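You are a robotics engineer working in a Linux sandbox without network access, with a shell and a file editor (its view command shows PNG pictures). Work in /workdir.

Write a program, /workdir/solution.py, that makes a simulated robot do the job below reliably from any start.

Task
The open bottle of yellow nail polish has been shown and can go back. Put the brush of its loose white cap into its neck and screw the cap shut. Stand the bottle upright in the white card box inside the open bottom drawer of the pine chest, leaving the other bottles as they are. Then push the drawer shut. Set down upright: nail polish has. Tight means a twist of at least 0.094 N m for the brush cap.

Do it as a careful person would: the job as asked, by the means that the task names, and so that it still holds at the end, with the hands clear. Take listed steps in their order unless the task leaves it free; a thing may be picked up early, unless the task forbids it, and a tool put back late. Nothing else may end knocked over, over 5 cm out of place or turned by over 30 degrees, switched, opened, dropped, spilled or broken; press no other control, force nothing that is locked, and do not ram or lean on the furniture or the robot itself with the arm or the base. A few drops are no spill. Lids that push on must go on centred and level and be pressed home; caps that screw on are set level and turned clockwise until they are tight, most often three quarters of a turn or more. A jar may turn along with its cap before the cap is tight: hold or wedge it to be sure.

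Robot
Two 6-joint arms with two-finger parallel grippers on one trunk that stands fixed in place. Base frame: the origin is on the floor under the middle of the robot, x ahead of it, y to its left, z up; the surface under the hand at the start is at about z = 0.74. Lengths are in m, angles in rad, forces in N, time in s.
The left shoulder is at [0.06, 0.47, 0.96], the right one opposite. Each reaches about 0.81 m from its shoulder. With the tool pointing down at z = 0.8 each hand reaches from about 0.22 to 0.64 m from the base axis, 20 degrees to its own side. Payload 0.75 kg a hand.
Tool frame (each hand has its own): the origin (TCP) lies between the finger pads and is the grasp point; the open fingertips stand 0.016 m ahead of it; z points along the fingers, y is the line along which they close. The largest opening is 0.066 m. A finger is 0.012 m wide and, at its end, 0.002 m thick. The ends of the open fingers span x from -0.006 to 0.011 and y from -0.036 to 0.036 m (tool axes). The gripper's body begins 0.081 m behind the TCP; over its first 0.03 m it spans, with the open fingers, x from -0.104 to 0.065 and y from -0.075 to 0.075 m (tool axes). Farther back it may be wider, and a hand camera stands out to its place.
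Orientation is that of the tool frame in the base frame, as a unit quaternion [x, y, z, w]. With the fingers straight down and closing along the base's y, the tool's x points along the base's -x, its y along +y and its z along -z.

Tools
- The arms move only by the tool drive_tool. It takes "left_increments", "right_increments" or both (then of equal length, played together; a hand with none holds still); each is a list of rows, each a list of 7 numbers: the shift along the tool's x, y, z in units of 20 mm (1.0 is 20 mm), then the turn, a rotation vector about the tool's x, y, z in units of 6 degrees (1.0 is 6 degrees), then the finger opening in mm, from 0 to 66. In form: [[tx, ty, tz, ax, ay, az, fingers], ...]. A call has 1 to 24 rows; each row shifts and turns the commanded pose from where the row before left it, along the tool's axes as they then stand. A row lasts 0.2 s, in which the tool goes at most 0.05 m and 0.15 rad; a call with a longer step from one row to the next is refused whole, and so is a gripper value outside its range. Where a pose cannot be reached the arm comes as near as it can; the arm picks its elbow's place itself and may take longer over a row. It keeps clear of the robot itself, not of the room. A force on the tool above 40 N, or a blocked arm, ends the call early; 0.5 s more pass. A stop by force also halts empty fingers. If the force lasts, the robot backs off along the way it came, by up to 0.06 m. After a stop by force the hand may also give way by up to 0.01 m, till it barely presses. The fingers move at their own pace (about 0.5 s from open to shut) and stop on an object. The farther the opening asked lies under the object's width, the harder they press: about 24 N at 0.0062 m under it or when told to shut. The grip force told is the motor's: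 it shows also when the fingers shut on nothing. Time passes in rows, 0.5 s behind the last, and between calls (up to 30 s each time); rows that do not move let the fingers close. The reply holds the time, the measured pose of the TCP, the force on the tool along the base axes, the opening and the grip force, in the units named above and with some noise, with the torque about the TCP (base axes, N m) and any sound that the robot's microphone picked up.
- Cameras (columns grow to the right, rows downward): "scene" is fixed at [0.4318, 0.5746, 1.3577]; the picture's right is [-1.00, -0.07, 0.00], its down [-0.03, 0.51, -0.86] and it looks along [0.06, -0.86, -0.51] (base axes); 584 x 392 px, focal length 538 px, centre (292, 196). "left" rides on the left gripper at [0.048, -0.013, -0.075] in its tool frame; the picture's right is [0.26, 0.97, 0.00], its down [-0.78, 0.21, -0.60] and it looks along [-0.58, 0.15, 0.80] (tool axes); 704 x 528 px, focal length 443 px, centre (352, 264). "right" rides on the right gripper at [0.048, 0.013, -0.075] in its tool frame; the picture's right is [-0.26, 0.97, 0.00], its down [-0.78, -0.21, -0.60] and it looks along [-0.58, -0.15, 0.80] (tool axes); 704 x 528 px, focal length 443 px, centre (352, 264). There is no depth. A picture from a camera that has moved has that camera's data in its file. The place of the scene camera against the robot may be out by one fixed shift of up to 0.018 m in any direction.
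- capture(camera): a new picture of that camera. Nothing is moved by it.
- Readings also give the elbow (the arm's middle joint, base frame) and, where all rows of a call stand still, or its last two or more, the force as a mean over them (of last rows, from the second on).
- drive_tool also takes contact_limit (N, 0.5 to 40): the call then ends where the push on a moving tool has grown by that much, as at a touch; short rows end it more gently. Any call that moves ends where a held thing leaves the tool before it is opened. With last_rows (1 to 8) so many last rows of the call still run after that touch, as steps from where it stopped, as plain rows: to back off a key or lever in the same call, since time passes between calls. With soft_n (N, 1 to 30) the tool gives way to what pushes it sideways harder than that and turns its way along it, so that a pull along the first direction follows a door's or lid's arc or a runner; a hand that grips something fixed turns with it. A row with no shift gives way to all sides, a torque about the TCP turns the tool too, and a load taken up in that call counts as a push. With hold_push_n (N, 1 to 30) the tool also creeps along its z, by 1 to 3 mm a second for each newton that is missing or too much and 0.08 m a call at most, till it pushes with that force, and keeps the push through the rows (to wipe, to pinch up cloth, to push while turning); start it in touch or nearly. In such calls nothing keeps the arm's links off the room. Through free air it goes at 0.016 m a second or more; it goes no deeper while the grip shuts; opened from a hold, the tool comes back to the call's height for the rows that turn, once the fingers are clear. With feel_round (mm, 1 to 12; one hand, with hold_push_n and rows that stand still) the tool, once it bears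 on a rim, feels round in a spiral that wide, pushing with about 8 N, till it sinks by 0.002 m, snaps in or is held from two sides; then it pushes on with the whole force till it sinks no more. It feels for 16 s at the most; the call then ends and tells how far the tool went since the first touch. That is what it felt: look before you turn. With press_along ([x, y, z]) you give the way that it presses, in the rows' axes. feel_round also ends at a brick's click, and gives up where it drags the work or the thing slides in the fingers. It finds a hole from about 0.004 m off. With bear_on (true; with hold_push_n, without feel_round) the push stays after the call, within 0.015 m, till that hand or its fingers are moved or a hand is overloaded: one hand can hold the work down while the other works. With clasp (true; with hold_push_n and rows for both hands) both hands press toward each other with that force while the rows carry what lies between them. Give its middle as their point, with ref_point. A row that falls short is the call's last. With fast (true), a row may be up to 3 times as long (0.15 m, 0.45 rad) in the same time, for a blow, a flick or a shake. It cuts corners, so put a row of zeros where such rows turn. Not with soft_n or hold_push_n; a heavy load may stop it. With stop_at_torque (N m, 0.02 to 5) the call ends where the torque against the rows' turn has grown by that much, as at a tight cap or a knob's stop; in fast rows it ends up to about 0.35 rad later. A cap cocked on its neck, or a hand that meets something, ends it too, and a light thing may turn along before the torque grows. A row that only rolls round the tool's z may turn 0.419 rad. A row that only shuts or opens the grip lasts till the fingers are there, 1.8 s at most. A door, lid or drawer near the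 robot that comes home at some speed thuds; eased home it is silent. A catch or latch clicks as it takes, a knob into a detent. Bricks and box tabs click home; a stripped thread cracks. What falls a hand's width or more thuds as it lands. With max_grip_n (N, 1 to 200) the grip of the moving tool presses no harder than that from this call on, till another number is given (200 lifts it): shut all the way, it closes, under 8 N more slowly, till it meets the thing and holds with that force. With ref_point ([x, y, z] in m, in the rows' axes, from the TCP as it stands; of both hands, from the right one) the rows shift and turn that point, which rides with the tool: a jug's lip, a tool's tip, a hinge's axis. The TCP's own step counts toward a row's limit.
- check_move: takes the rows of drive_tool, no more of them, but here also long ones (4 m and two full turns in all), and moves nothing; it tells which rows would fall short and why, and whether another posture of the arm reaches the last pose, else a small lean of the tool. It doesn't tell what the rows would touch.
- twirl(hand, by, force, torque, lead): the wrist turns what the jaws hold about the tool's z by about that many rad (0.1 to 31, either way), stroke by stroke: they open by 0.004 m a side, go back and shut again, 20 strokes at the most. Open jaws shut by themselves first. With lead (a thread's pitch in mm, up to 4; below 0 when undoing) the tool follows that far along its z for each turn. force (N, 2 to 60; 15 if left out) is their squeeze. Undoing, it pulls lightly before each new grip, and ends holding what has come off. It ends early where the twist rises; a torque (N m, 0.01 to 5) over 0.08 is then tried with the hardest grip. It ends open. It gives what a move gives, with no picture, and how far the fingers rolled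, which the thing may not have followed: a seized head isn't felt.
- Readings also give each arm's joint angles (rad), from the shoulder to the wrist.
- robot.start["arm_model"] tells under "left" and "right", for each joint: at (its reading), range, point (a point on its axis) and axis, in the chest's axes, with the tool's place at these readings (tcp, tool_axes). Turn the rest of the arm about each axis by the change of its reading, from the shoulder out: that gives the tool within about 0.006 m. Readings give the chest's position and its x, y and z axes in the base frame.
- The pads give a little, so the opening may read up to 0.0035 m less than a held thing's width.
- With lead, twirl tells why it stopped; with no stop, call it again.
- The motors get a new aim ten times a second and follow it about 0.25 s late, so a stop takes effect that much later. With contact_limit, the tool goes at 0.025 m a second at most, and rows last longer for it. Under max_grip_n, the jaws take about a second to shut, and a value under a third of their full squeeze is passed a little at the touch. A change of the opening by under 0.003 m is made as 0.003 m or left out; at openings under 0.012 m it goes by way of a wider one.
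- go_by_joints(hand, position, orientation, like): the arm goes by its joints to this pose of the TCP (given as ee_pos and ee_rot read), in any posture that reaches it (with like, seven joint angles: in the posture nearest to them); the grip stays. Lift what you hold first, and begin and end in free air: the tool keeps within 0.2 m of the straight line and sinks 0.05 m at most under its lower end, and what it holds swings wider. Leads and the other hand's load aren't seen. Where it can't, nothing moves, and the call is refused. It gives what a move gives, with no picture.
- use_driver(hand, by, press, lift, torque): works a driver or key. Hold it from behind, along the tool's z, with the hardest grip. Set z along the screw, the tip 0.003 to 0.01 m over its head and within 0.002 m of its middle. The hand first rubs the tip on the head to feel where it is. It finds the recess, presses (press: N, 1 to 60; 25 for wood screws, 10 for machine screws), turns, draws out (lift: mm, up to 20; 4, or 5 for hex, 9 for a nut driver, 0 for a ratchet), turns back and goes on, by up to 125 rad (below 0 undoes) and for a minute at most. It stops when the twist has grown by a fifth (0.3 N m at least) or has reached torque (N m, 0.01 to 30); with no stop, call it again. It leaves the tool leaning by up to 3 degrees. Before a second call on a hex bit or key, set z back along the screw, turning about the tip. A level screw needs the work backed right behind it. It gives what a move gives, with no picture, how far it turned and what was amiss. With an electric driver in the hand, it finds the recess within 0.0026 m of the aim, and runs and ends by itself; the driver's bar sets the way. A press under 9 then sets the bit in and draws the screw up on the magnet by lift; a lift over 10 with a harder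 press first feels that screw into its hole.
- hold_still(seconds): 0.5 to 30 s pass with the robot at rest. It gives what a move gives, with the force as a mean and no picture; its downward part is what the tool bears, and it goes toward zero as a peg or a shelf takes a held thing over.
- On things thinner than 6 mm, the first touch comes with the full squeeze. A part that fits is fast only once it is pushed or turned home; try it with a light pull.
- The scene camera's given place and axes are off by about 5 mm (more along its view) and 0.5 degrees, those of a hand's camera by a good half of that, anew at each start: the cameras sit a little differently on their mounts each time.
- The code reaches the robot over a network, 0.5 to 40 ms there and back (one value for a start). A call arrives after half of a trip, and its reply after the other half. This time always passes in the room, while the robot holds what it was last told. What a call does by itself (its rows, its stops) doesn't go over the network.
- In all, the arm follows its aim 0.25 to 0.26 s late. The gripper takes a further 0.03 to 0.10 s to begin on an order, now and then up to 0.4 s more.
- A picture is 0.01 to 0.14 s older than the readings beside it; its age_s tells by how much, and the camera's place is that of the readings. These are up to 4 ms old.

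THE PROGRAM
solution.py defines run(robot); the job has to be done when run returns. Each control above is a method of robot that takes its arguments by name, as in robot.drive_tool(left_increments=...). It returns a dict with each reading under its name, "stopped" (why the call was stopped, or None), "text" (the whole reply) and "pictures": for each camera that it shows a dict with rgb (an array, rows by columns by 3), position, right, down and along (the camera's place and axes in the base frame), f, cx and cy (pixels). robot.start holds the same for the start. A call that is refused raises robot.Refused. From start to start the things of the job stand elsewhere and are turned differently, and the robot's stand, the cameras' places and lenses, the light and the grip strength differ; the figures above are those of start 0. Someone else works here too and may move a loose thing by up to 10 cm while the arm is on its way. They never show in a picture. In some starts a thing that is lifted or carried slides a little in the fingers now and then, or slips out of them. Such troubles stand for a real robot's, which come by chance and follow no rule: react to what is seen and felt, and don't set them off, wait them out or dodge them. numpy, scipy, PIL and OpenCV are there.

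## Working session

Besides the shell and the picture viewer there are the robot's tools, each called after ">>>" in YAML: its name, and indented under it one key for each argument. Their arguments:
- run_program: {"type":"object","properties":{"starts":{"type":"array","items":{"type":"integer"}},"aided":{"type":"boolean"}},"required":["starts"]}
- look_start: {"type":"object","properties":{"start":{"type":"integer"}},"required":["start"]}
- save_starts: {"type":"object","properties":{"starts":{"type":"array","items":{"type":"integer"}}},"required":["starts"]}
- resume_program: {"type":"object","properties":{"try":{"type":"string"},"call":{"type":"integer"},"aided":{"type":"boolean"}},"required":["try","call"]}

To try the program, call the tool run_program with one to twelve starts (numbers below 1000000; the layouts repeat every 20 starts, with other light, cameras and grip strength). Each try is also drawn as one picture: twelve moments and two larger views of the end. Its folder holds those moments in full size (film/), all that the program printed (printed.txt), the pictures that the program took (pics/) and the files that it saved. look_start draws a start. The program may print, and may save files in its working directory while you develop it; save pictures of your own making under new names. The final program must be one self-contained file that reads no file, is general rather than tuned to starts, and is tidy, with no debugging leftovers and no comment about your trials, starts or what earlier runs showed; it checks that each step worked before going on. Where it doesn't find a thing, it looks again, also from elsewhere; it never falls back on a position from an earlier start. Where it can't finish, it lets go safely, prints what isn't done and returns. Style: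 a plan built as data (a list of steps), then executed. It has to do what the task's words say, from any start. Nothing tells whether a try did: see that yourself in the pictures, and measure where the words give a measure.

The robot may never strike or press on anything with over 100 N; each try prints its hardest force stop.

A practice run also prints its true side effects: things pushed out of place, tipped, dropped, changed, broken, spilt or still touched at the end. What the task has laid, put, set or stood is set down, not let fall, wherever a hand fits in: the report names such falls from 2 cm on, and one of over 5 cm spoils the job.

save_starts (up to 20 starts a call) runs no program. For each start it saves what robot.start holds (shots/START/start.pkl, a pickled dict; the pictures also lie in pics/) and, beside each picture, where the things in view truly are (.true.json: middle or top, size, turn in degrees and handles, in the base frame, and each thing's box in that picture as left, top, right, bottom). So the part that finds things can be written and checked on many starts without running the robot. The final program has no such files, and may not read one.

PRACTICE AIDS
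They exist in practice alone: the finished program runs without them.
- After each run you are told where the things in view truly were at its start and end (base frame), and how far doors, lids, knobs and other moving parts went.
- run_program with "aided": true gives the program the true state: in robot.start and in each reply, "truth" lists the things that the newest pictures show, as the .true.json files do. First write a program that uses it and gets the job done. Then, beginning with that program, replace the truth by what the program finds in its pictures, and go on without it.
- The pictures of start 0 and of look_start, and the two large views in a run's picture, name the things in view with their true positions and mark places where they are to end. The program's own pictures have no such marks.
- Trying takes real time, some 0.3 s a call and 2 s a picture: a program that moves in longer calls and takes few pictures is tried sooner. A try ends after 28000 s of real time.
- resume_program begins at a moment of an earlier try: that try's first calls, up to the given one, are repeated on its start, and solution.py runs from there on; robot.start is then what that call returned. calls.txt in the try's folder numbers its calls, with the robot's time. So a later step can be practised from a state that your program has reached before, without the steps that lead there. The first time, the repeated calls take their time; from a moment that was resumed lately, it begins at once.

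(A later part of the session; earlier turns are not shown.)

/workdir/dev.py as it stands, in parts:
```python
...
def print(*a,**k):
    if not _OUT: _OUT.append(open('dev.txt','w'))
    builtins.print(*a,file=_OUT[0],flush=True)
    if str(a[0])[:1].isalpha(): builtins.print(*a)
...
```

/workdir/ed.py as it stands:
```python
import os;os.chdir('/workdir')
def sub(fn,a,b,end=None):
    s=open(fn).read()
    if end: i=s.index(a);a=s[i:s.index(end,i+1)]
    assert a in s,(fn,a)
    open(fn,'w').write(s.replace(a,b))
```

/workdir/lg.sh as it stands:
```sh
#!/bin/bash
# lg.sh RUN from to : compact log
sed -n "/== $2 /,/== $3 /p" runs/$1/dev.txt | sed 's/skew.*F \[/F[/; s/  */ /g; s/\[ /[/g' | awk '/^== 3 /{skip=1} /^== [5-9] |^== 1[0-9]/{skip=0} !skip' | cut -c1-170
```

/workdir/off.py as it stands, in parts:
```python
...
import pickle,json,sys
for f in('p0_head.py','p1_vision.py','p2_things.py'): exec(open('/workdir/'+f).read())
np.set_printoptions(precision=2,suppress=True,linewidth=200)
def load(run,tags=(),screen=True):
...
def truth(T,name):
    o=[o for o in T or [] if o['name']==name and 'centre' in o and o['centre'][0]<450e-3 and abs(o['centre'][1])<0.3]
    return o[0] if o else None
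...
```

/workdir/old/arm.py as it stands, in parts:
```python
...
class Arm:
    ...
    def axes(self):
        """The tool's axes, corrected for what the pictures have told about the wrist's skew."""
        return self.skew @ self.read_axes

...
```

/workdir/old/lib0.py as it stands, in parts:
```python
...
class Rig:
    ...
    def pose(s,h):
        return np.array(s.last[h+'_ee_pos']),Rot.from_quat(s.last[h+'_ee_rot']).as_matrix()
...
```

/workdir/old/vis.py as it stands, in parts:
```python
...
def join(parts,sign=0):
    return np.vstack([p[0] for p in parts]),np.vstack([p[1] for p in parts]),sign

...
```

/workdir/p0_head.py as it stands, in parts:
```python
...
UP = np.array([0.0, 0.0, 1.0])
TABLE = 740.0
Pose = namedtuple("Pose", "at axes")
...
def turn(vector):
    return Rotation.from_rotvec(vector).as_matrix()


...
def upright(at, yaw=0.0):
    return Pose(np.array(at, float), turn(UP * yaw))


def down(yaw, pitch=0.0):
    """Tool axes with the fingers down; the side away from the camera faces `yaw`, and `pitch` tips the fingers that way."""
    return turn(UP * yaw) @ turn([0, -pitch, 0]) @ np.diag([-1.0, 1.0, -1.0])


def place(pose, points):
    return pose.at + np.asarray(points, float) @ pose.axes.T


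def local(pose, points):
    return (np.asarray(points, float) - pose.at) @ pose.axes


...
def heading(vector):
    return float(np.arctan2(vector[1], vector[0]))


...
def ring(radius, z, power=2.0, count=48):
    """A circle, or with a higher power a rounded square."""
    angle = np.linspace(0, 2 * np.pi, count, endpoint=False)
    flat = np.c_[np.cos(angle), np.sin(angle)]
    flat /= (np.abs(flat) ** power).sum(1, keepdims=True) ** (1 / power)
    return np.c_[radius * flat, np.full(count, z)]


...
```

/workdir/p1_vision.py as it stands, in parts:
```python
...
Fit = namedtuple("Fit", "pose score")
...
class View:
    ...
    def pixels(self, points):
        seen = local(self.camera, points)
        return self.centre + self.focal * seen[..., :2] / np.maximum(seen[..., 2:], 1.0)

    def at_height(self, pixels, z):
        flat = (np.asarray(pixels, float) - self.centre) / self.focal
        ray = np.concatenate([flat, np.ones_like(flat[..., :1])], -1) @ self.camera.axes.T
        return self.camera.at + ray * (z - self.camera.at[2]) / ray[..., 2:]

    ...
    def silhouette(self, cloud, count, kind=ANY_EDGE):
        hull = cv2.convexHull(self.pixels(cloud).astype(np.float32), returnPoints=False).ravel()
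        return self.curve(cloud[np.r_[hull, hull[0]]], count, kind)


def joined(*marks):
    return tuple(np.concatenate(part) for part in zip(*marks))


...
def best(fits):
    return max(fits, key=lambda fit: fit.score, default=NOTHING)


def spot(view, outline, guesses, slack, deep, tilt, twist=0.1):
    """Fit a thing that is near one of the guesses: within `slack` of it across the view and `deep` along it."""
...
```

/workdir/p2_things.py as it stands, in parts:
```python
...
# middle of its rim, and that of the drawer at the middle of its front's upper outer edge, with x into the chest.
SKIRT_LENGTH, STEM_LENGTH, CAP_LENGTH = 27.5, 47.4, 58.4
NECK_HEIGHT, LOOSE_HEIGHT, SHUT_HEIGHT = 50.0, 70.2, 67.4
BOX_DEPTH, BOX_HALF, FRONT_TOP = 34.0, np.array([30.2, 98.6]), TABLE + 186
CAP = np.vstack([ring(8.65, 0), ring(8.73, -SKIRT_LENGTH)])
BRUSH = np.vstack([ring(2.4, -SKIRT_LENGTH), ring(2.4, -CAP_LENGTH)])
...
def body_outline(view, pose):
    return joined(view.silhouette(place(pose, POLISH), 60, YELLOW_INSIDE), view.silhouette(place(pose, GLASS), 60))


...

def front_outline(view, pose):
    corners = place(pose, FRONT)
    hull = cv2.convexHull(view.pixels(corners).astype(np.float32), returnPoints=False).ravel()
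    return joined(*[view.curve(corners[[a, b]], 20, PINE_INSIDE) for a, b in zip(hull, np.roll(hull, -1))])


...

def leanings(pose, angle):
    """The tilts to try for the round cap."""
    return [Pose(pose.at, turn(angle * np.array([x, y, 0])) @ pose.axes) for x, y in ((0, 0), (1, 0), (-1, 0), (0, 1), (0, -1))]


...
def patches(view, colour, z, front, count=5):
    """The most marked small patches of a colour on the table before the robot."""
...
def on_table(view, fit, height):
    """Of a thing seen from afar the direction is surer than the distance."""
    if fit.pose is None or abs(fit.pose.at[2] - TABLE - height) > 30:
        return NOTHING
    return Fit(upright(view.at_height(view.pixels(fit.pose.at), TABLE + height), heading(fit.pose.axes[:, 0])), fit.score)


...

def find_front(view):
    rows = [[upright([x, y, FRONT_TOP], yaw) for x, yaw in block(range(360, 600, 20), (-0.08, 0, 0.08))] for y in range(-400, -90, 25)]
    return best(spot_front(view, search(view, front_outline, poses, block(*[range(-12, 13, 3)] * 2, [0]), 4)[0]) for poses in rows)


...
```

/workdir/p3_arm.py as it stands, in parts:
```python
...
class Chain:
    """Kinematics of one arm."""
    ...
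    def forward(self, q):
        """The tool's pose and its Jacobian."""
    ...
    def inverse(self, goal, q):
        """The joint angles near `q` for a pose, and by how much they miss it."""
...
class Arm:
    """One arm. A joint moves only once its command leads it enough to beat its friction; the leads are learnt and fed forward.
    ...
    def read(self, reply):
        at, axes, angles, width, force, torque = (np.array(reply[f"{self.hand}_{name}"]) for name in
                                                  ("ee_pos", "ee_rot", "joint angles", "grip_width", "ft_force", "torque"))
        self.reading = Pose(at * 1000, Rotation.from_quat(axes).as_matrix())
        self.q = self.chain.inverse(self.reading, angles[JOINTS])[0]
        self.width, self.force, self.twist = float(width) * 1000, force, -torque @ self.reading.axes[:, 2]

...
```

```bash
cd /workdir && ./lg.sh 031_start132 13 15 | cut -c1-150 | head -24; echo; ./lg.sh 031_start131 14 16 | cut -c1-150 | tail -28; cat > f3.py <<'E'
from off import *
import glob
for d in sorted(glob.glob('runs/027_*')+glob.glob('runs/031_*')):
    out=[]
    for e in pickle.load(open(d+'/log.pkl','rb')):
        f={x[0]:x for x in e['fits']}
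        if 'cap' in f and 'bottle' in f and f['bottle'][2]>.5:
            cap,b=Pose(*f['cap'][1]),Pose(*f['bottle'][1]);h=local(b,cap.at)[2]
            if h<75: out.append('%s%.1f'%(e['tag'][:3],h))
    print(d[5:],*out)
E
python f3.py
```

```text
== 13 take the bottle back: call 189 t 254.3
 look 35 call 192 r [301.5 -0.3 971.2] yaw 45 w 43.8 F[2.9 4.7 1.3] Tz -0.02 G 0 | B[303 3 936] y-101.0 t0 C[303 3 950] y34.0 t0
 cap 0.94 [301. -0.7 979.6] rel [0.6 0.1 -8.4] lean 0.7 yaw -93
 settle 4 [0.8 -1.5 2.7] -> [0.2 -0.3 -1.3] [-4 2 -52 -10 -3 13 -3 7 -9 -2 -4 1]
 look 36 call 199 r [301. -0.2 971.2] yaw 180 w 43.8 F[-6.4 -12.1 -6.9] Tz 0.01 G 0 | B[303 3 936] y-101.0 t0 C[303 3 949] y34.0 t0
 cap 0.94 [301.5 -0.5 977.4] rel [1.1 0.3 -6.1] lean 0.2 yaw -93
 settle 2 [0.5 -0.3 -3.8] -> [0.5 0. 1.2] [-4 1 -52 -10 -3 14 -1 7 -10 -2 -4 1]
 look 37 call 203 r [301. -0.4 966.5] yaw 179 w 43.8 F[-4.6 -8.5 -5.5] Tz -0.03 G 0 | B[303 3 935] y-101.0 t0 C[303 3 949] y34.0 t0
 cap 0.87 [301.5 -0.7 977. ] rel [1.6 0.3 -10.4] lean 0.2 yaw -93
== 14 stand the bottle in the card box: call 205 t 274.8
 look 38 call 210 r [301.3 -0. 968.8] yaw 180 w 16.5 F[-2.3 -5.2 -0.2] Tz -0.02 G 26 | B[303 4 937] y-101.0 t0 C[303 4 951] y34.0 t0
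 cap 0.93 [301.9 0. 979.1] rel [1.6 0. -10.2] lean 0.3 yaw -93
 bottle 0.77 [301.2 0.3 909.8] rel [-6. -0.5 58.7] lean 0.4 yaw -10
Could not stand the bottle in the card box: the cap is not shut
== 14 stand the bottle in the card box: call 211 t 285.8
 look 39 call 213 r [301.3 0.1 969. ] yaw 180 w 16.5 F[-2.2 -4.2 -2.3] Tz -0.00 G 26 | B[303 4 938] y-101.0 t0 C[303 4 951] y34.0 t0
 cap 0.94 [301.8 0.1 979.2] rel [1.5 -0. -10.1] lean 0.2 yaw -93
 bottle 0.74 [301.5 0.2 911.4] rel [-5.6 -0.3 57.4] lean 0.3 yaw -11
 look 40 call 218 r [537.4 -179.1 1014.6] yaw -179 w 16.5 F[5.6 4.6 1.6] Tz 0.01 G 26 | B[541 -175 982] y-100.0 t5 C[540 -176 996] y35.0 t5
 cap 0.80 [536.8 -179.5 1024.3] rel [1.3 -0.2 -9.6] lean 6.4 yaw -92
 box 0.77 [537.7 -198.7 833.6] rel [-34.4 30.3 176.2] lean 0.5 yaw -2
 box 0.65 [537.9 -196.3 840.1] rel [-33. 27.6 170. ] lean 0.5 yaw -2
 look 41 call 221 r [536.5 -179.4 944.7] yaw 180 w 16.5 F[12.4 8.3 5. ] Tz -0.01 G 26 | B[537 -178 912] y-101.0 t2 C[537 -177 925] y34.0 t2
 cap 0.94 [537. -179.2 954.8] rel [1.5 -0.1 -10. ] lean 0.5 yaw -93

 look 38 call 196 r [536.6 -173.9 860.2] yaw -180 w 16.5 F[11.9 8. 1.8] Tz -0.02 G 20 | 
 cap 0.82 [536. -173.8 870.5] rel [0.3 0. -10.3] lean 0.1 yaw -48
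== 15 see that the bottle stands in the box: call 198 t 295.8
 look 39 call 201 r [536. -173.7 908. ] yaw 180 w 29.7 F[-3.2 -1.6 -1.4] Tz 0.06 G 0 | 
 cap 0.94 [538.8 -172.5 870.1] rel [-1. -0.9 38. ] lean 2.4 yaw 0
 look 40 call 204 r [536.6 -173.6 949. ] yaw 180 w 29.7 F[-1.2 -1.2 -2.3] Tz 0.04 G 0 | 
 cap 0.94 [538.9 -175. 870.4] rel [-5.5 1.9 78.4] lean 2.3 yaw 0
Could not see that the bottle stands in the box: the bottle does not stand in the box
== 15 see that the bottle stands in the box: call 205 t 305.8
 look 41 call 209 r [533.8 -175.3 901. ] yaw 180 w 29.7 F[-12.4 -6.7 -3.8] Tz -0.02 G 0 | 
 cap 0.93 [538.9 -172.3 870.3] rel [2.6 -3. 31. ] lean 2.5 yaw 0
 look 42 call 212 r [535.4 -175.4 942.9] yaw 180 w 29.7 F[7. 5.2 1.8] Tz 0.03 G 0 | 
 cap 0.95 [539.1 -174.6 870.4] rel [-1.5 -1.1 72.6] lean 2.2 yaw 0
Could not see that the bottle stands in the box: the bottle does not stand in the box
== 15 see that the bottle stands in the box: call 213 t 316.1
 look 43 call 217 r [534.7 -175.2 900.6] yaw 180 w 29.7 F[4.6 3.6 1.5] Tz 0.03 G 0 | 
 cap 0.96 [539. -172.6 869.7] rel [2.5 -3. 31. ] lean 2.1 yaw 0
 look 44 call 220 r [535.3 -173.9 946.7] yaw -180 w 29.7 F[-4. -2.1 -1.7] Tz -0.04 G 0 | 
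 cap 0.94 [539. -174.7 870.2] rel [-0. -0.4 76.6] lean 2.2 yaw 0
Could not see that the bottle stands in the box: the bottle does not stand in the box
== 15 see that the bottle stands in the box: call 221 t 326.1
 look 45 call 225 r [534.5 -177. 900.9] yaw 180 w 29.7 F[-12.3 -8.3 -3.9] Tz 0.01 G 0 | 
 cap 0.97 [538.8 -172.5 869.4] rel [3.3 -5.4 31.5] lean 2.3 yaw 0
 look 46 call 228 r [534.9 -173.2 938.1] yaw -180 w 29.7 F[15.1 10.3 2.2] Tz 0.01 G 0 | 
 cap 0.94 [539.2 -174.4 870.1] rel [3.3 -1.3 68.1] lean 2.2 yaw 0
Could not see that the bottle stands in the box: the bottle does not stand in the box
Not done: see that the bottle stands in the box; push the drawer shut; take the hands away
END call 233 t 343.7
027_start105 sea70.4 scr71.1 scr68.5 hol68.8 hol68.8 hol68.9 sta67.1
027_start108 sea70.6 mak71.4 mak70.3 mak70.4 scr68.3 hol68.7 hol68.9 sta67.1
027_start109 sea69.4 sea70.5 mak71.7 mak70.3
027_start110 sea71.3 mak72.3 mak71.5 mak70.5 scr69.0 scr67.4 hol69.1 fin67.8
027_start113 sea71.0 scr68.0 hol68.2 hol68.4 sta67.2
027_start116 sea69.8 mak72.5 mak71.0 mak70.7 scr69.1 scr67.3 hol67.5 hol66.8 sta67.5
031_start105 sea70.7 scr70.8 scr67.9 hol67.9 hol68.1 sta67.0
031_start109 sea70.5 scr68.4 hol67.6 hol71.1 sta67.5
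031_start120 sea70.9 scr68.0 hol67.8 hol69.3 sta67.6
031_start121 sea70.6 scr68.3 hol68.3 hol68.0 sta66.8
031_start124 sea70.2 scr68.3 hol68.3
031_start126 sea71.0 mak68.0 mak68.8 mak69.2 scr69.3 scr67.8 hol67.3
031_start127 sea70.9 scr69.0 hol69.8 hol69.9 sta67.6
031_start131 sea70.4 mak69.6 mak70.1 mak70.3 scr68.2 hol68.7 hol69.1 sta67.3
031_start132 sea71.3 scr68.2 hol68.2 hol68.8 sta69.3 sta67.8
031_start134 sea70.6 mak72.7 mak70.3 mak70.9 scr69.1 hol68.4 hol68.8 sta68.3
031_start137 sea71.0 mak71.9 mak71.1 mak70.9 scr69.0 hol68.7 hol69.0 sta67.3
031_start138 fin69.8 sea70.9 scr68.3 hol68.0 hol68.6 sta66.8 fin72.5 fin64.8 fin65.4 fin64.0 fin66.9 fin63.7
```

```bash
cd /workdir && for d in runs/031*; do echo -n "${d:9} "; grep -E '^   box' $d/dev.txt | awk '{gsub(/[][]/," ");printf "%s(%.0f %.0f %.0f) ",$2,$3,$4,$5}' | tr ' ' '\n' | paste -sd' ' | sed -E 's/\) /)\n/g' | awk -F'[(]' '$1>0.68{printf "%s ",$0}'; sed -n '/== 15 /,/== 16 /p' $d/dev.txt | grep -m1 ' cap ' | cut -c1-32; done; sed -n '/== 16 /,/== 17 /p' runs/031_start127/dev.txt | head -12 | cut -c1-130;  for s in 120 134; do sed -n '/== 16 /,/== 17 /p' runs/031_start$s/dev.txt | grep -E 'push|STOP|SOUND' | awk '/STOP|SOUND/{printf "STOP ";next}{gsub(/[][,]/," ");printf "%.1f:%.0f ",$2,$5}' | tail -c 330; echo; done
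```

```text
start105 0.89(538 -150 834) 0.71(539 -144 832) 0.77(532 -155 836)    cap 0.94 [ 534.2 -134.7  870.
start109 0.86(537 -199 834) 0.86(537 -199 834) 0.86(537 -199 834) 0.86(537 -199 834)    cap 0.95 [ 539.3 -174.2  871.
start120 0.84(539 -200 834) 0.83(539 -200 834) 0.79(540 -201 836) 0.74(538 -200 836)    cap 0.96 [ 538.9 -182.1  870.
start121 0.81(539 -201 836) 0.81(539 -201 836) 0.70(534 -209 835)    cap 0.95 [ 536.5 -191.6  868.
start124 0.81(538 -250 835) 0.80(538 -250 835) start126 0.72(540 -200 835) 0.72(540 -200 835) 0.72(540 -200 835) 0.70(540 -200 835) start127 0.81(537 -200 834) 0.81(537 -200 834) 0.82(537 -199 833) 0.83(537 -199 833) 0.75(540 -198 836)    cap 0.96 [ 538.2 -179.8  870.
start131 0.88(538 -200 832) 0.69(537 -204 835)    cap 0.94 [ 538.8 -172.5  870.
start132 0.80(538 -200 837) 0.80(538 -200 836) 0.81(538 -200 837) 0.77(538 -199 834) 0.70(537 -201 834)    cap 0.95 [ 538.1 -182.6  869.
start134 0.85(540 -201 838) 0.74(540 -199 837) 0.72(540 -194 834) 0.85(540 -201 838) 0.71(540 -194 834) 0.71(536 -195 838) 0.76(536 -206 838)    cap 0.96 [ 536.7 -186.4  869.
start137 0.86(536 -200 836) 0.86(536 -200 836) 0.71(536 -203 838) 0.86(536 -200 836) 0.86(536 -200 836) 0.82(532 -200 834) 0.75(533 -202 835) 0.74(533 -202 835) 0.69(534 -202 835)    cap 0.95 [ 536.4 -181.8  869.
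start138 0.81(489 -200 835) 0.81(489 -200 835) == 16 push the drawer shut: call 216 t 313.5
  push [ 373.5 -298.1 1016.3] [13.3, 7.8, 2.2]
  push [ 366.  -303.4 1017.7] [3.2, 1.1, 1.4]
  push [ 366.1 -303.4 1017.7] [-1.1, -0.7, -0.7]
  push [ 404.1 -307.2 1001. ] [11.1, 7.8, -6.3]
  push [ 433.1 -307.5  883.8] [0.2, -1.3, -2.5]
  push [ 433.2 -308.7  880. ] [-0.6, -0.2, -7.1]
  settle 1 [-0.9 -0.8 -3.9] -> [-1.   0.4 -0.1] [ -3   2 -43  -4 -13   4  -2   1  -4   4  -3   4]
  push [ 437.3 -307.6  879.2] [-7.7, -5.5, 7.1]
  push [ 440.1 -307.8  879.8] [-8.3, -4.3, 5.7]
  push [ 443.4 -307.3  880.5] [-8.6, -5.7, 6.3]
  push [ 446.9 -308.   880.2] [-6.7, -3.9, 6.0]
 652.1:-27 655.2:-28 659.1:-27 661.8:-28 665.1:-27 668.3:-28 672.2:-28 674.6:-28 678.1:-28 681.4:-27 684.3:-28 687.5:-29 691.4:-28 694.3:-29 697.8:-29 700.2:-29 704.4:-30 707.1:-29 710.1:-32 STOP 709.8:-8 705.6:19 708.7:-15 709.7:-22 709.8:-28 710.0:-30 710.1:-31 710.0:-5 STOP 709.7:-9 704.0:18 708.2:-17 709.7:-31 710.2:-5 STOP 
5 667.9:-26 671.1:-26 675.3:-26 678.0:-26 681.3:-26 685.4:-26 688.7:-25 691.5:-26 695.1:-26 698.7:-27 701.9:-28 705.1:-26 707.7:-28 711.4:-27 715.0:-28 719.2:-28 721.2:-28 723.3:-14 STOP 722.9:1 717.6:18 718.3:-12 718.6:-13 718.7:-13 720.0:-14 721.8:-16 723.2:-28 723.4:-6 STOP 723.1:-4 718.0:18 720.1:-16 722.9:-20 723.3:-8 STOP 
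```

```bash
cd /workdir && cat > f4.py <<'E'
from off import *
exec(open('p3_arm.py').read())
st=pickle.load(open('shots/0/start.pkl','rb'));ch=Chain(st,'right')
for y in(-263,-313,-363):
  for pitch,yaw,z in((1.4,0,881),(1.2,0,881),(1.4,.3,881),(1.4,-.25,881),(1.3,0.15,881),(1.1,0.2,881)):
    o=[]
    for x in(400,715):
        q,m=ch.inverse(Pose(np.array([x,y,z],float),down(yaw,pitch)),np.array((0.6,0.6,2.5,0.8,-1.4,0)))
        t,J=ch.forward(q);J=J[:3]+np.cross(J[3:].T,t.axes[:,2]*16).T
        o.append('%s k=%.1f'%(q,1/((J/Arm.STIFFNESS)@J.T)[0,0]))
    print(y,pitch,yaw,*o)
E
python f4.py; sed -n '/== 16 /,/== 17 /p' runs/031_start127/dev.txt | grep -B6 -A6 Could | cut -c1-100
```

```text
-263 1.4 0 [ 0.97  0.44  2.47  1.01 -1.27 -0.21] k=1.7 [ 0.42  0.88  1.37  0.75 -0.64 -0.57] k=1.5
-263 1.2 0 [ 0.93  0.29  2.46  1.11 -0.99 -0.38] k=1.1 [ 0.42  0.83  1.32  1.16 -0.42 -0.97] k=1.3
-263 1.4 0.3 [ 0.77  0.4   2.6   0.49 -1.28 -0.06] k=1.1 [ 0.31  0.85  1.44  0.02 -0.55 -0.01] k=1.3
-263 1.4 -0.25 [ 1.04  0.49  2.3   1.37 -1.31 -0.35] k=1.5 [ 0.5   0.97  1.19  1.21 -0.81 -0.91] k=1.6
-263 1.3 0.15 [ 0.87  0.33  2.54  0.79 -1.11 -0.2 ] k=1.2 [ 0.37  0.83  1.41  0.51 -0.44 -0.41] k=1.1
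-263 1.1 0.2 [ 0.8   0.18  2.53  0.81 -0.77 -0.35] k=0.8 [ 0.34  0.79  1.33  1.03 -0.15 -0.96] k=0.9
-313 1.4 0 [ 0.83  0.4   2.61  0.85 -1.31 -0.1 ] k=1.7 [ 0.33  0.84  1.47  0.57 -0.64 -0.42] k=1.7
-313 1.2 0 [ 0.8   0.23  2.6   0.92 -0.99 -0.27] k=1.1 [ 0.32  0.78  1.43  0.9  -0.39 -0.75] k=1.3
-313 1.4 0.3 [ 0.58  0.39  2.71  0.28 -1.36 -0.01] k=1.0 [ 0.21  0.82  1.51 -0.16 -0.59  0.12] k=1.4
-313 1.4 -0.25 [ 0.94  0.44  2.46  1.24 -1.31 -0.24] k=1.6 [ 0.42  0.9   1.34  1.06 -0.78 -0.77] k=1.7
-313 1.3 0.15 [ 0.71  0.29  2.67  0.59 -1.15 -0.1 ] k=1.1 [ 0.27  0.79  1.49  0.27 -0.45 -0.21] k=1.2
-313 1.1 0.2 [ 0.63  0.12  2.65  0.57 -0.77 -0.22] k=0.7 [ 0.25  0.75  1.42  0.33 -0.13 -0.31] k=0.8
-363 1.4 0 [ 0.64  0.39  2.72  0.64 -1.37 -0.02] k=1.5 [ 0.23  0.8   1.55  0.38 -0.64 -0.28] k=1.8
-363 1.2 0 [ 0.61  0.18  2.71  0.68 -1.   -0.17] k=1.0 [ 0.22  0.74  1.5   0.63 -0.36 -0.52] k=1.2
-363 1.4 0.3 [ 0.31  0.39  2.78  0.01 -1.43 -0.  ] k=0.9 [ 0.1   0.8   1.55 -0.33 -0.63  0.23] k=1.6
-363 1.4 -0.25 [ 0.81  0.41  2.59  1.08 -1.33 -0.13] k=1.6 [ 0.32  0.85  1.44  0.91 -0.75 -0.64] k=1.9
-363 1.3 0.15 [ 0.48  0.27  2.77  0.34 -1.2  -0.04] k=1.0 [ 0.17  0.76  1.55  0.04 -0.47 -0.03] k=1.4
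-363 1.1 0.2 [ 0.41  0.07  2.73  0.27 -0.77 -0.1 ] k=0.7 [ 0.15  0.72  1.48 -0.3  -0.16  0.27] k=1.1
  push [ 698.6 -305.8  868.1] [-27.4, -5.5, 9.8]
  push [ 702.5 -305.8  868.1] [-26.9, -4.0, 9.7]
  push [ 705.2 -305.8  867.9] [-26.2, -4.5, 9.2]
  push [ 709.  -305.7  868. ] [-26.2, -5.5, 10.6]
  push [ 711.8 -305.7  867.4] [-31.8, -5.7, 9.8]
  push [ 707.2 -311.4  860.1] [17.6, 7.0, -9.7]
Could not push the drawer shut: the right hand does not follow
  push [ 706.9 -311.5  860. ] [17.3, 7.4, -9.7]
== 16 push the drawer shut: call 311 t 449.0
  push [ 706.7 -311.2  859.5] [-2.4, -0.1, 4.2]
  push [ 707.4 -311.1  859.8] [-12.1, -4.4, 2.4]
  push [ 710.3 -309.8  863.6] [-14.0, -5.5, 3.3]
  push [ 711.8 -307.7  864.3] [-2.6, 0.1, 1.9]
```

```bash
cd /workdir && python - <<'E'
from ed import *
f='p2_things.py'
sub(f,'SKIRT_LENGTH, STEM_LENGTH, CAP_LENGTH = 27.5,','SKIRT_LENGTH, STEM_LENGTH, CAP_LENGTH = 27.65,')
sub(f,'CAP = np.vstack([ring(8.65, 0), ring(8.73, -SKIRT_LENGTH)])','CAP = np.vstack([ring(8.7, 0), ring(8.78, -SKIRT_LENGTH)])')
sub(f,'''def front_outline''','''def brush_cap_outline(view, pose):
    return joined(view.silhouette(place(pose, CAP), 72), view.silhouette(place(pose, BRUSH), 36))


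def capped_outline(view, pose):
    foot = Pose(place(pose, [0, 0, -SHUT_HEIGHT - 0.5]), pose.axes)
    return joined(view.silhouette(place(pose, CAP), 72), body_outline(view, foot))


def front_outline''')
sub(f,'''def leanings''','''def lyings(at, length):
    """The turns to try for a cap that lies with the point `length` below its top at this place."""
    turns = [turn(UP * yaw) @ turn([0, np.pi / 2, 0]) for yaw in np.radians(np.arange(0, 360, 15))]
    return [Pose(at + axes[:, 2] * length, axes) for axes in turns]


def leanings''')
sub(f,'''    return Fit(upright(view.at_height(view.pixels(fit.pose.at), TABLE + height), heading(fit.pose.axes[:, 0])), fit.score)
''','''    return Fit(Pose(view.at_height(view.pixels(fit.pose.at), TABLE + height), fit.pose.axes), fit.score)
''')
sub(f,'''def find_front(''','''def find_fallen_cap(view, front):
    return best(on_table(view, spot(view, brush_cap_outline, lyings(at, 14), 8, 6, 0.03, 0.2), CAP_RADIUS)
                for at in patches(view, white, TABLE + CAP_RADIUS, front))


def find_fallen_bottle(view, front):
    return best(on_table(view, spot(view, capped_outline, lyings(at, 44), 8, 6, 0.03, 0.2), BODY_HALF)
                for at in patches(view, yellow, TABLE + BODY_HALF, front, 2))


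def find_front(''')
sub(f,'BOX_DEPTH, BOX_HALF,','CAP_RADIUS, BODY_HALF = 8.7, 13.0\nBOX_DEPTH, BOX_HALF,')
E
cat > f5.py <<'E'
from off import *
import time
from multiprocessing import Pool
def one(a):
    run,tags=a;out=[]
    L=pickle.load(open(f'runs/{run}/log.pkl','rb'))
    front=[Pose(*x[1]) for e in L for x in e['fits'] if x[0]=='front' and x[2]>.8][-1]
    for v in load(run,['find_things'])[tags]:
        t=time.time();r=[f(v,front) for f in(find_cap,find_bottle,find_fallen_cap,find_fallen_bottle)]
        B=truth(v.truth,'nail polish bottle')
        out.append('%s %s %s %.1fs '%(run[4:],v.tag[12:],v.e['hand'][0],time.time()-t)+' | '.join('%.2f %s'%(f.score,f.pose.at[:2].astype(int) if f.score>.55 else '') for f in r)+(' h%.0f'%np.degrees(heading(r[3].pose.axes[:,2])) if r[3].score>.55 else '')+' T %s'%((np.array(B['centre'])*1000).astype(int) if B else ''))
    return out
jobs=[('027_start110',slice(0,7)),('031_start124',slice(0,7)),('031_start126',slice(0,8)),('031_start138',slice(0,9)),('031_start120',slice(0,2)),('031_start121',slice(0,2)),('031_start134',slice(0,2)),('031_start137',slice(0,2))]
if __name__=='__main__':
    for o in Pool(4).map(one,jobs): print('\n'.join(o))
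E
nproc; OMP_NUM_THREADS=1 python f5.py
```

```text
2
start110 6 r 1.4s 0.98 [281   0] | 0.89 [354   4] | 0.60 [415  21] | 0.39  T [351   4 765]
start110 31 r 1.6s 0.48  | 0.41  | 0.82 [387   4] | 0.98 [385   1] h-34 T [351  28 753]
start110 32 r 1.2s 0.66 [521 201] | 0.63 [346  17] | 0.89 [388   2] | 0.89 [386   1] h-33 T [351  28 753]
start110 33 r 1.6s 0.47  | 0.50  | 0.73 [362  17] | 0.80 [385   0] h-33 T [351  28 753]
start110 34 r 1.3s 0.50  | 0.42  | 0.86 [388   7] | 0.89 [387   3] h-31 T [351  28 753]
start110 35 r 1.4s 0.47  | 0.47  | 0.79 [387   2] | 0.83 [385   0] h-35 T [351  28 753]
start110 36 l 1.4s 0.55 [350  28] | 0.61 [329  24] | 0.71 [368 -12] | 0.77 [363  -6] h-36 T [351  28 753]
start124 6 r 1.4s 0.97 [331 -50] | 0.87 [232 -68] | 0.53  | 0.43  T [231 -69 765]
start124 24 r 1.4s 0.71 [ 256 -109] | 0.65 [ 259 -102] | 0.74 [ 296 -123] | 0.83 [ 295 -124] h-32 T [ 262 -101  753]
start124 25 r 1.3s 0.51  | 0.53  | 0.73 [ 300 -124] | 0.75 [ 299 -125] h-32 T [ 262 -101  753]
start124 26 r 1.5s 0.66 [ 269 -104] | 0.67 [ 260 -103] | 0.80 [ 295 -126] | 0.82 [ 294 -125] h-32 T [ 262 -101  753]
start124 27 r 1.5s 0.57 [ 278 -134] | 0.51  | 0.76 [ 296 -121] | 0.80 [ 294 -123] h-32 T [ 262 -101  753]
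start124 28 r 1.4s 0.56 [462 194] | 0.48  | 0.60 [482 220] | 0.46  T [ 262 -101  753]
start124 29 l 1.3s 0.58 [399   0] | 0.54  | 0.63 [489  31] | 0.83 [ 271 -125] h-33 T [ 262 -101  753]
start126 6 r 1.3s 0.96 [329  -2] | 0.89 [397 -29] | 0.76 [336  32] | 0.50  T [398 -26 765]
start126 29 r 1.3s 0.58 [409 -15] | 0.70 [399 -27] | 0.58 [409   0] | 0.52  T [398 -24 765]
start126 30 r 1.3s 0.78 [418 -17] | 0.74 [400 -27] | 0.65 [449  35] | 0.48  T [398 -24 765]
start126 31 r 1.5s 0.97 [406 -19] | 0.62 [396 -28] | 0.54  | 0.39  T [398 -24 765]
start126 47 r 1.4s 0.56 [395  13] | 0.58 [375  24] | 0.66 [417  47] | 0.82 [416  43] h18 T [378  39 753]
start126 48 r 1.4s 0.60 [389  22] | 0.53  | 0.66 [420  48] | 0.76 [418  45] h19 T [378  39 753]
start126 49 r 1.3s 0.47  | 0.54  | 0.70 [416  46] | 0.77 [415  43] h19 T [378  39 753]
start126 50 r 1.3s 0.55  | 0.59 [377  16] | 0.63 [400  42] | 0.77 [419  44] h19 T [378  39 753]
start138 6 r 1.3s 0.97 [287   1] | 0.91 [ 281 -113] | 0.58 [397   9] | 0.52  T [ 275 -115  765]
start138 46 r 1.4s 0.94 [ 291 -117] | 0.67 [ 286 -119] | 0.52  | 0.45  T [ 282 -120  765]
start138 66 r 1.3s 0.63 [536 149] | 0.51  | 0.65 [568 140] | 0.76 [185 141] h128 T [203 109 753]
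start138 67 r 1.6s 0.61 [524 220] | 0.48  | 0.52  | 0.69 [182 138] h128 T [203 109 753]
start138 68 r 1.5s 0.46  | 0.77 [213 102] | 0.60 [443 184] | 0.83 [180 145] h128 T [203 109 753]
start138 69 r 1.2s 0.46  | 0.59 [214  92] | 0.54  | 0.75 [188 139] h127 T [203 109 753]
start138 70 r 1.3s 0.48  | 0.71 [213  97] | 0.57 [444 175] | 0.49  T [203 109 753]
start138 71 l 1.4s 0.63 [555 253] | 0.53  | 0.71 [228 133] | 0.83 [188 184] h132 T [203 109 753]
start138 72 r 0.9s 0.63 [556 170] | 0.52  | 0.53  | 0.77 [185 141] h128 T [203 109 753]
start120 6 r 1.3s 0.98 [328  10] | 0.94 [299 -25] | 0.60 [335  46] | 0.50  T [300 -36 765]
start121 6 r 1.2s 0.99 [348  -2] | 0.96 [251 -10] | 0.65 [359  31] | 0.60 [244  39] h98 T [233  -9 765]
start134 6 r 1.3s 0.99 [332 -16] | 0.79 [213 -72] | 0.58 [333  -9] | 0.49  T [210 -57 765]
start137 6 r 0.8s 1.00 [324  -4] | 0.96 [ 342 -140] | 0.58 [331  29] | 0.48  T [ 347 -137  765]
```

```bash
cd /workdir && ls && wc -l p*.py dev.py && cat mk.sh && cat p0_head.py p1_vision.py
```

```text
M.pkl
b1.py
b2.py
c4.py
c5.py
c6.py
chk.py
crops.py
dev.py
ed.py
f1.py
f2.py
f3.py
f4.py
f5.py
kin.py
lg.sh
mk.sh
mont.py
off.py
old
p0_head.py
p1_vision.py
p2_things.py
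p3_arm.py
p4_skills.py
p5_steps.py
pics
ref.pkl
runs
sh.py
shape.pkl
shots
show.py
shr.py
solution.py
start0
summ.py
t1.py
t2.py
t3.py
t4.py
v
x1.py
x2.py
x3.py
  103 p0_head.py
  140 p1_vision.py
  157 p2_things.py
  257 p3_arm.py
  260 p4_skills.py
  413 p5_steps.py
   80 dev.py
 1410 total
#!/bin/bash
# mk.sh [final | RUN CALL]
cd /workdir; cat p0_head.py p1_vision.py p2_things.py p3_arm.py p4_skills.py p5_steps.py > solution.py
if [ "$1" != final ]; then cat dev.py >> solution.py; if [ -n "$2" ]; then echo "RESUME=('$1',$2)" >> solution.py; else echo "RESUME=None" >> solution.py; fi; fi
python -c "import ast;ast.parse(open('solution.py').read())"
python chk.py
"""Cap the yellow nail polish, put it in the card box of the open drawer and shut the drawer.

Lengths are in mm and angles in rad, in the base frame as each arm reads it.
"""
import itertools
from collections import Counter, namedtuple
from contextlib import suppress

import cv2
import numpy as np
from scipy import ndimage
from scipy.spatial.transform import Rotation

UP = np.array([0.0, 0.0, 1.0])
TABLE = 740.0

Pose = namedtuple("Pose", "at axes")


class Trouble(Exception):
    """A step did not work out."""


def check(condition, trouble):
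    if not condition:
        raise Trouble(trouble)


# ---------------------------------------------------------------- geometry

def unit(vector):
    vector = np.asarray(vector, float)
    return vector / np.linalg.norm(vector, axis=-1, keepdims=True)


def turn(vector):
    return Rotation.from_rotvec(vector).as_matrix()


def rotvec(matrix):
    return Rotation.from_matrix(matrix).as_rotvec()


def upright(at, yaw=0.0):
    return Pose(np.array(at, float), turn(UP * yaw))


def down(yaw, pitch=0.0):
    """Tool axes with the fingers down; the side away from the camera faces `yaw`, and `pitch` tips the fingers that way."""
    return turn(UP * yaw) @ turn([0, -pitch, 0]) @ np.diag([-1.0, 1.0, -1.0])


def place(pose, points):
    return pose.at + np.asarray(points, float) @ pose.axes.T


def local(pose, points):
    return (np.asarray(points, float) - pose.at) @ pose.axes


def compose(pose, inner):
    return Pose(place(pose, inner.at), pose.axes @ inner.axes)


def relative(pose, other):
    return Pose(local(pose, other.at), pose.axes.T @ other.axes)


def difference(pose, other):
    return np.r_[pose.at - other.at, rotvec(pose.axes @ other.axes.T)]


def righting(pose):
    """The least turn that makes a thing upright."""
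    axis = np.cross(pose.axes[:, 2], UP)
    return turn(axis / np.sinc(np.radians(lean(pose)) / np.pi))


def heading(vector):
    return float(np.arctan2(vector[1], vector[0]))


def lean(pose):
    """Degrees by which a thing is off upright."""
    return float(np.degrees(np.arccos(np.clip(pose.axes[2, 2], -1, 1))))


def wrap(angle, period=2 * np.pi):
    return (angle + period / 2) % period - period / 2


def ring(radius, z, power=2.0, count=48):
    """A circle, or with a higher power a rounded square."""
    angle = np.linspace(0, 2 * np.pi, count, endpoint=False)
    flat = np.c_[np.cos(angle), np.sin(angle)]
    flat /= (np.abs(flat) ** power).sum(1, keepdims=True) ** (1 / power)
    return np.c_[radius * flat, np.full(count, z)]


def block(*spans):
    return np.array(list(itertools.product(*spans)), float)


# ---------------------------------------------------------------- fitting outlines to pictures

ANY_EDGE, DARK_INSIDE, LIGHT_INSIDE, YELLOW_INSIDE, PINE_INSIDE = range(5)
Fit = namedtuple("Fit", "pose score")
NOTHING = Fit(None, 0.0)


class View:
    """A picture with its camera's pose."""

    def __init__(self, picture):
        self.rgb = cv2.GaussianBlur(picture["rgb"].astype(np.float32), (0, 0), 0.7)
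        self.focal, self.centre = picture["f"], np.array([picture["cx"], picture["cy"]]) - 0.5
        axes = Rotation.from_matrix(np.c_[picture["right"], picture["down"], picture["along"]]).as_matrix()
        self.camera = Pose(np.array(picture["position"]) * 1000, axes)
        self.tool = None
        self.clear = np.zeros(self.rgb.shape[:2], np.uint8)
        self.clear[3:-3, 3:-3] = 1

    def pixels(self, points):
        seen = local(self.camera, points)
        return self.centre + self.focal * seen[..., :2] / np.maximum(seen[..., 2:], 1.0)

    def at_height(self, pixels, z):
        flat = (np.asarray(pixels, float) - self.centre) / self.focal
        ray = np.concatenate([flat, np.ones_like(flat[..., :1])], -1) @ self.camera.axes.T
        return self.camera.at + ray * (z - self.camera.at[2]) / ray[..., 2:]

    def sample(self, pixels, image=None):
        grid = np.asarray(pixels, np.float32).reshape(len(pixels), -1, 2)
        values = cv2.remap(self.rgb if image is None else image, grid[..., 0], grid[..., 1], cv2.INTER_LINEAR,
                           borderMode=cv2.BORDER_REPLICATE)
        return values.reshape(*np.shape(pixels)[:-1], -1)

    def shows(self, pixels):
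        return self.sample(pixels, self.clear)[..., 0] > 0

    def screen(self, points):
        """Mark the part of the picture that a convex thing hides."""
        hull = cv2.convexHull(np.round(self.pixels(points)).astype(np.int32))
        cv2.fillConvexPoly(self.clear, hull, 0)
        cv2.polylines(self.clear, [hull], True, 0, 6)

    def curve(self, points, count, kind=ANY_EDGE):
        """Marks along a line in space: points, normals in the picture (to the left of its way) and kind of edge."""
        points = np.asarray(points, float)
        steps = np.diff(self.pixels(points), axis=0)
        length = np.linalg.norm(steps, axis=1) + 1e-9
        along = (np.arange(count) + 0.5) / count * length.sum()
        i = np.searchsorted(np.cumsum(length), along)
        part = 1 + (along - np.cumsum(length)[i]) / length[i]
        return (points[i] + part[:, None] * (points[i + 1] - points[i]),
                steps[i][:, ::-1] * [1, -1] / length[i, None], np.full(count, kind))

    def silhouette(self, cloud, count, kind=ANY_EDGE):
        hull = cv2.convexHull(self.pixels(cloud).astype(np.float32), returnPoints=False).ravel()
        return self.curve(cloud[np.r_[hull, hull[0]]], count, kind)


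def joined(*marks):
    return tuple(np.concatenate(part) for part in zip(*marks))


def contrast(change, kinds):
    """How well a change of colour, from inside to outside, suits each kind of edge."""
    light = change.mean(-1)
    yellow = change[..., 2] - change[..., :2].mean(-1)
    pine = change[..., 2] - change[..., 0]
    return np.choose(kinds, [np.sqrt((change ** 2).mean(-1)), light, -light, yellow, pine]).clip(0)


def find_edges(view, pixels, normals, kinds, reach):
    """How far along its normal the edge of each mark lies, and how clear it is (0 to 1)."""
    way = np.arange(-reach - 1, reach + 1.01, 0.5)
    line = pixels[:, None] + way[:, None] * normals[:, None]
    profile = sum(view.sample(line + aside * (normals[:, ::-1] * [1, -1])[:, None]) for aside in (-1, 0, 1)) / 3
    slope, way = contrast(profile[:, 2:] - profile[:, :-2], kinds[:, None]), way[2:-2]
    before, here, after = slope[:, :-2], slope[:, 1:-1], slope[:, 2:]
    peaks = here * ((here >= before) & (here >= after) & view.shows(line[:, 2:-2]))
    top = np.arange(len(pixels)), np.argmax(peaks * np.exp(-0.5 * (way / reach) ** 2), 1)
    bend = np.minimum(before[top] - 2 * here[top] + after[top], -1e-6)
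    return way[top[1]] + 0.25 * np.clip((before[top] - after[top]) / bend, -1, 1), np.minimum(peaks[top] / 5, 1)


def refine(view, outline, guess, spread, reaches=(6, 4, 3, 2, 2)):
    """Fit a thing's outline to the picture. `spread` tells how far the guess may be off: in x, y, z and about them."""
    pose, stiff = guess, 1 / np.array(spread, float) ** 2
    for reach in reaches:
        points, normals, kinds = outline(view, pose)
        pixels, seen = view.pixels(points), local(view.camera, points)
        offset, weight = find_edges(view, pixels, normals, kinds, reach)
        grad = np.c_[normals, -(normals * seen[:, :2]).sum(1) / seen[:, 2]] * view.focal / seen[:, 2:] @ view.camera.axes.T
        jac = np.c_[grad, np.cross(points - pose.at, grad)]
        gone, step = difference(pose, guess), np.zeros(6)
        for scale in np.geomspace(reach, max(0.4, reach / 6), 5):
            trust = weight / (1 + ((offset - jac @ step) / scale) ** 2)
            step = np.linalg.solve(jac.T * trust @ jac + np.diag(stiff), jac.T * trust @ offset - stiff * gone)
        pose = Pose(pose.at + step[:3], turn(step[3:]) @ pose.axes)
    shown = view.shows(pixels)
    return Fit(pose, float((weight * (abs(offset - jac @ step) < 1))[shown].sum() / max(shown.sum(), 0.3 * len(shown))))


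def search(view, outline, poses, shifts, step=2):
    """Each of the poses, shifted to where its outline fits best within about `step` pixels. The best come first."""
    soft, fits = cv2.GaussianBlur(view.rgb, (0, 0), 0.6 * step), []
    for pose in poses:
        points, normals, kinds = outline(view, pose)
        pixels = view.pixels(points + shifts[:, None])
        change = view.sample(pixels + 0.75 * step * normals, soft) - view.sample(pixels - 0.75 * step * normals, soft)
        shown, strength = view.shows(pixels), contrast(change, kinds)
        score = (strength / (strength + 6) * shown).sum(1) / np.maximum(shown.sum(1), 0.5 * len(points))
        fits.append(Fit(Pose(pose.at + shifts[np.argmax(score)], pose.axes), score.max()))
    return [fit.pose for fit in sorted(fits, key=lambda fit: -fit.score)]


def across(view, at, slack, step):
    """Shifts across the line of sight to a place, `step` pixels apart."""
    ray = at - view.camera.at
    side, spacing = unit(np.cross(ray, view.camera.axes[:, 1])), step * np.linalg.norm(ray) / view.focal
    grid = block(*[spacing * np.arange(-round(slack / spacing), slack / spacing + 0.5)] * 2)
    return grid[np.hypot(*grid.T) < slack + spacing] @ [side, unit(np.cross(ray, side))]


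def best(fits):
    return max(fits, key=lambda fit: fit.score, default=NOTHING)


def spot(view, outline, guesses, slack, deep, tilt, twist=0.1):
    """Fit a thing that is near one of the guesses: within `slack` of it across the view and `deep` along it."""
    at = guesses[0].at
    ray, distance = unit(at - view.camera.at), np.linalg.norm(at - view.camera.at)
    stride, step = distance ** 2 / (10 * view.focal), max(2, slack * view.focal / distance / 16)
    deeper = stride * np.arange(-round(deep / stride), deep / stride + 0.5)
    poses = search(view, outline, [Pose(guess.at + ray * d, guess.axes) for guess in guesses for d in deeper],
                   across(view, at, slack, step), step)
    fit = best(refine(view, outline, pose, [slack, slack, deep, tilt, tilt, twist], (2 * step, 4, 3, 2, 2))
               for pose in [guesses[0], *poses[:6]])
    if step > 3:
        return spot(view, outline, [compose(fit.pose, relative(guesses[0], guess)) for guess in guesses], 5, deep, tilt, twist)
    return fit
```

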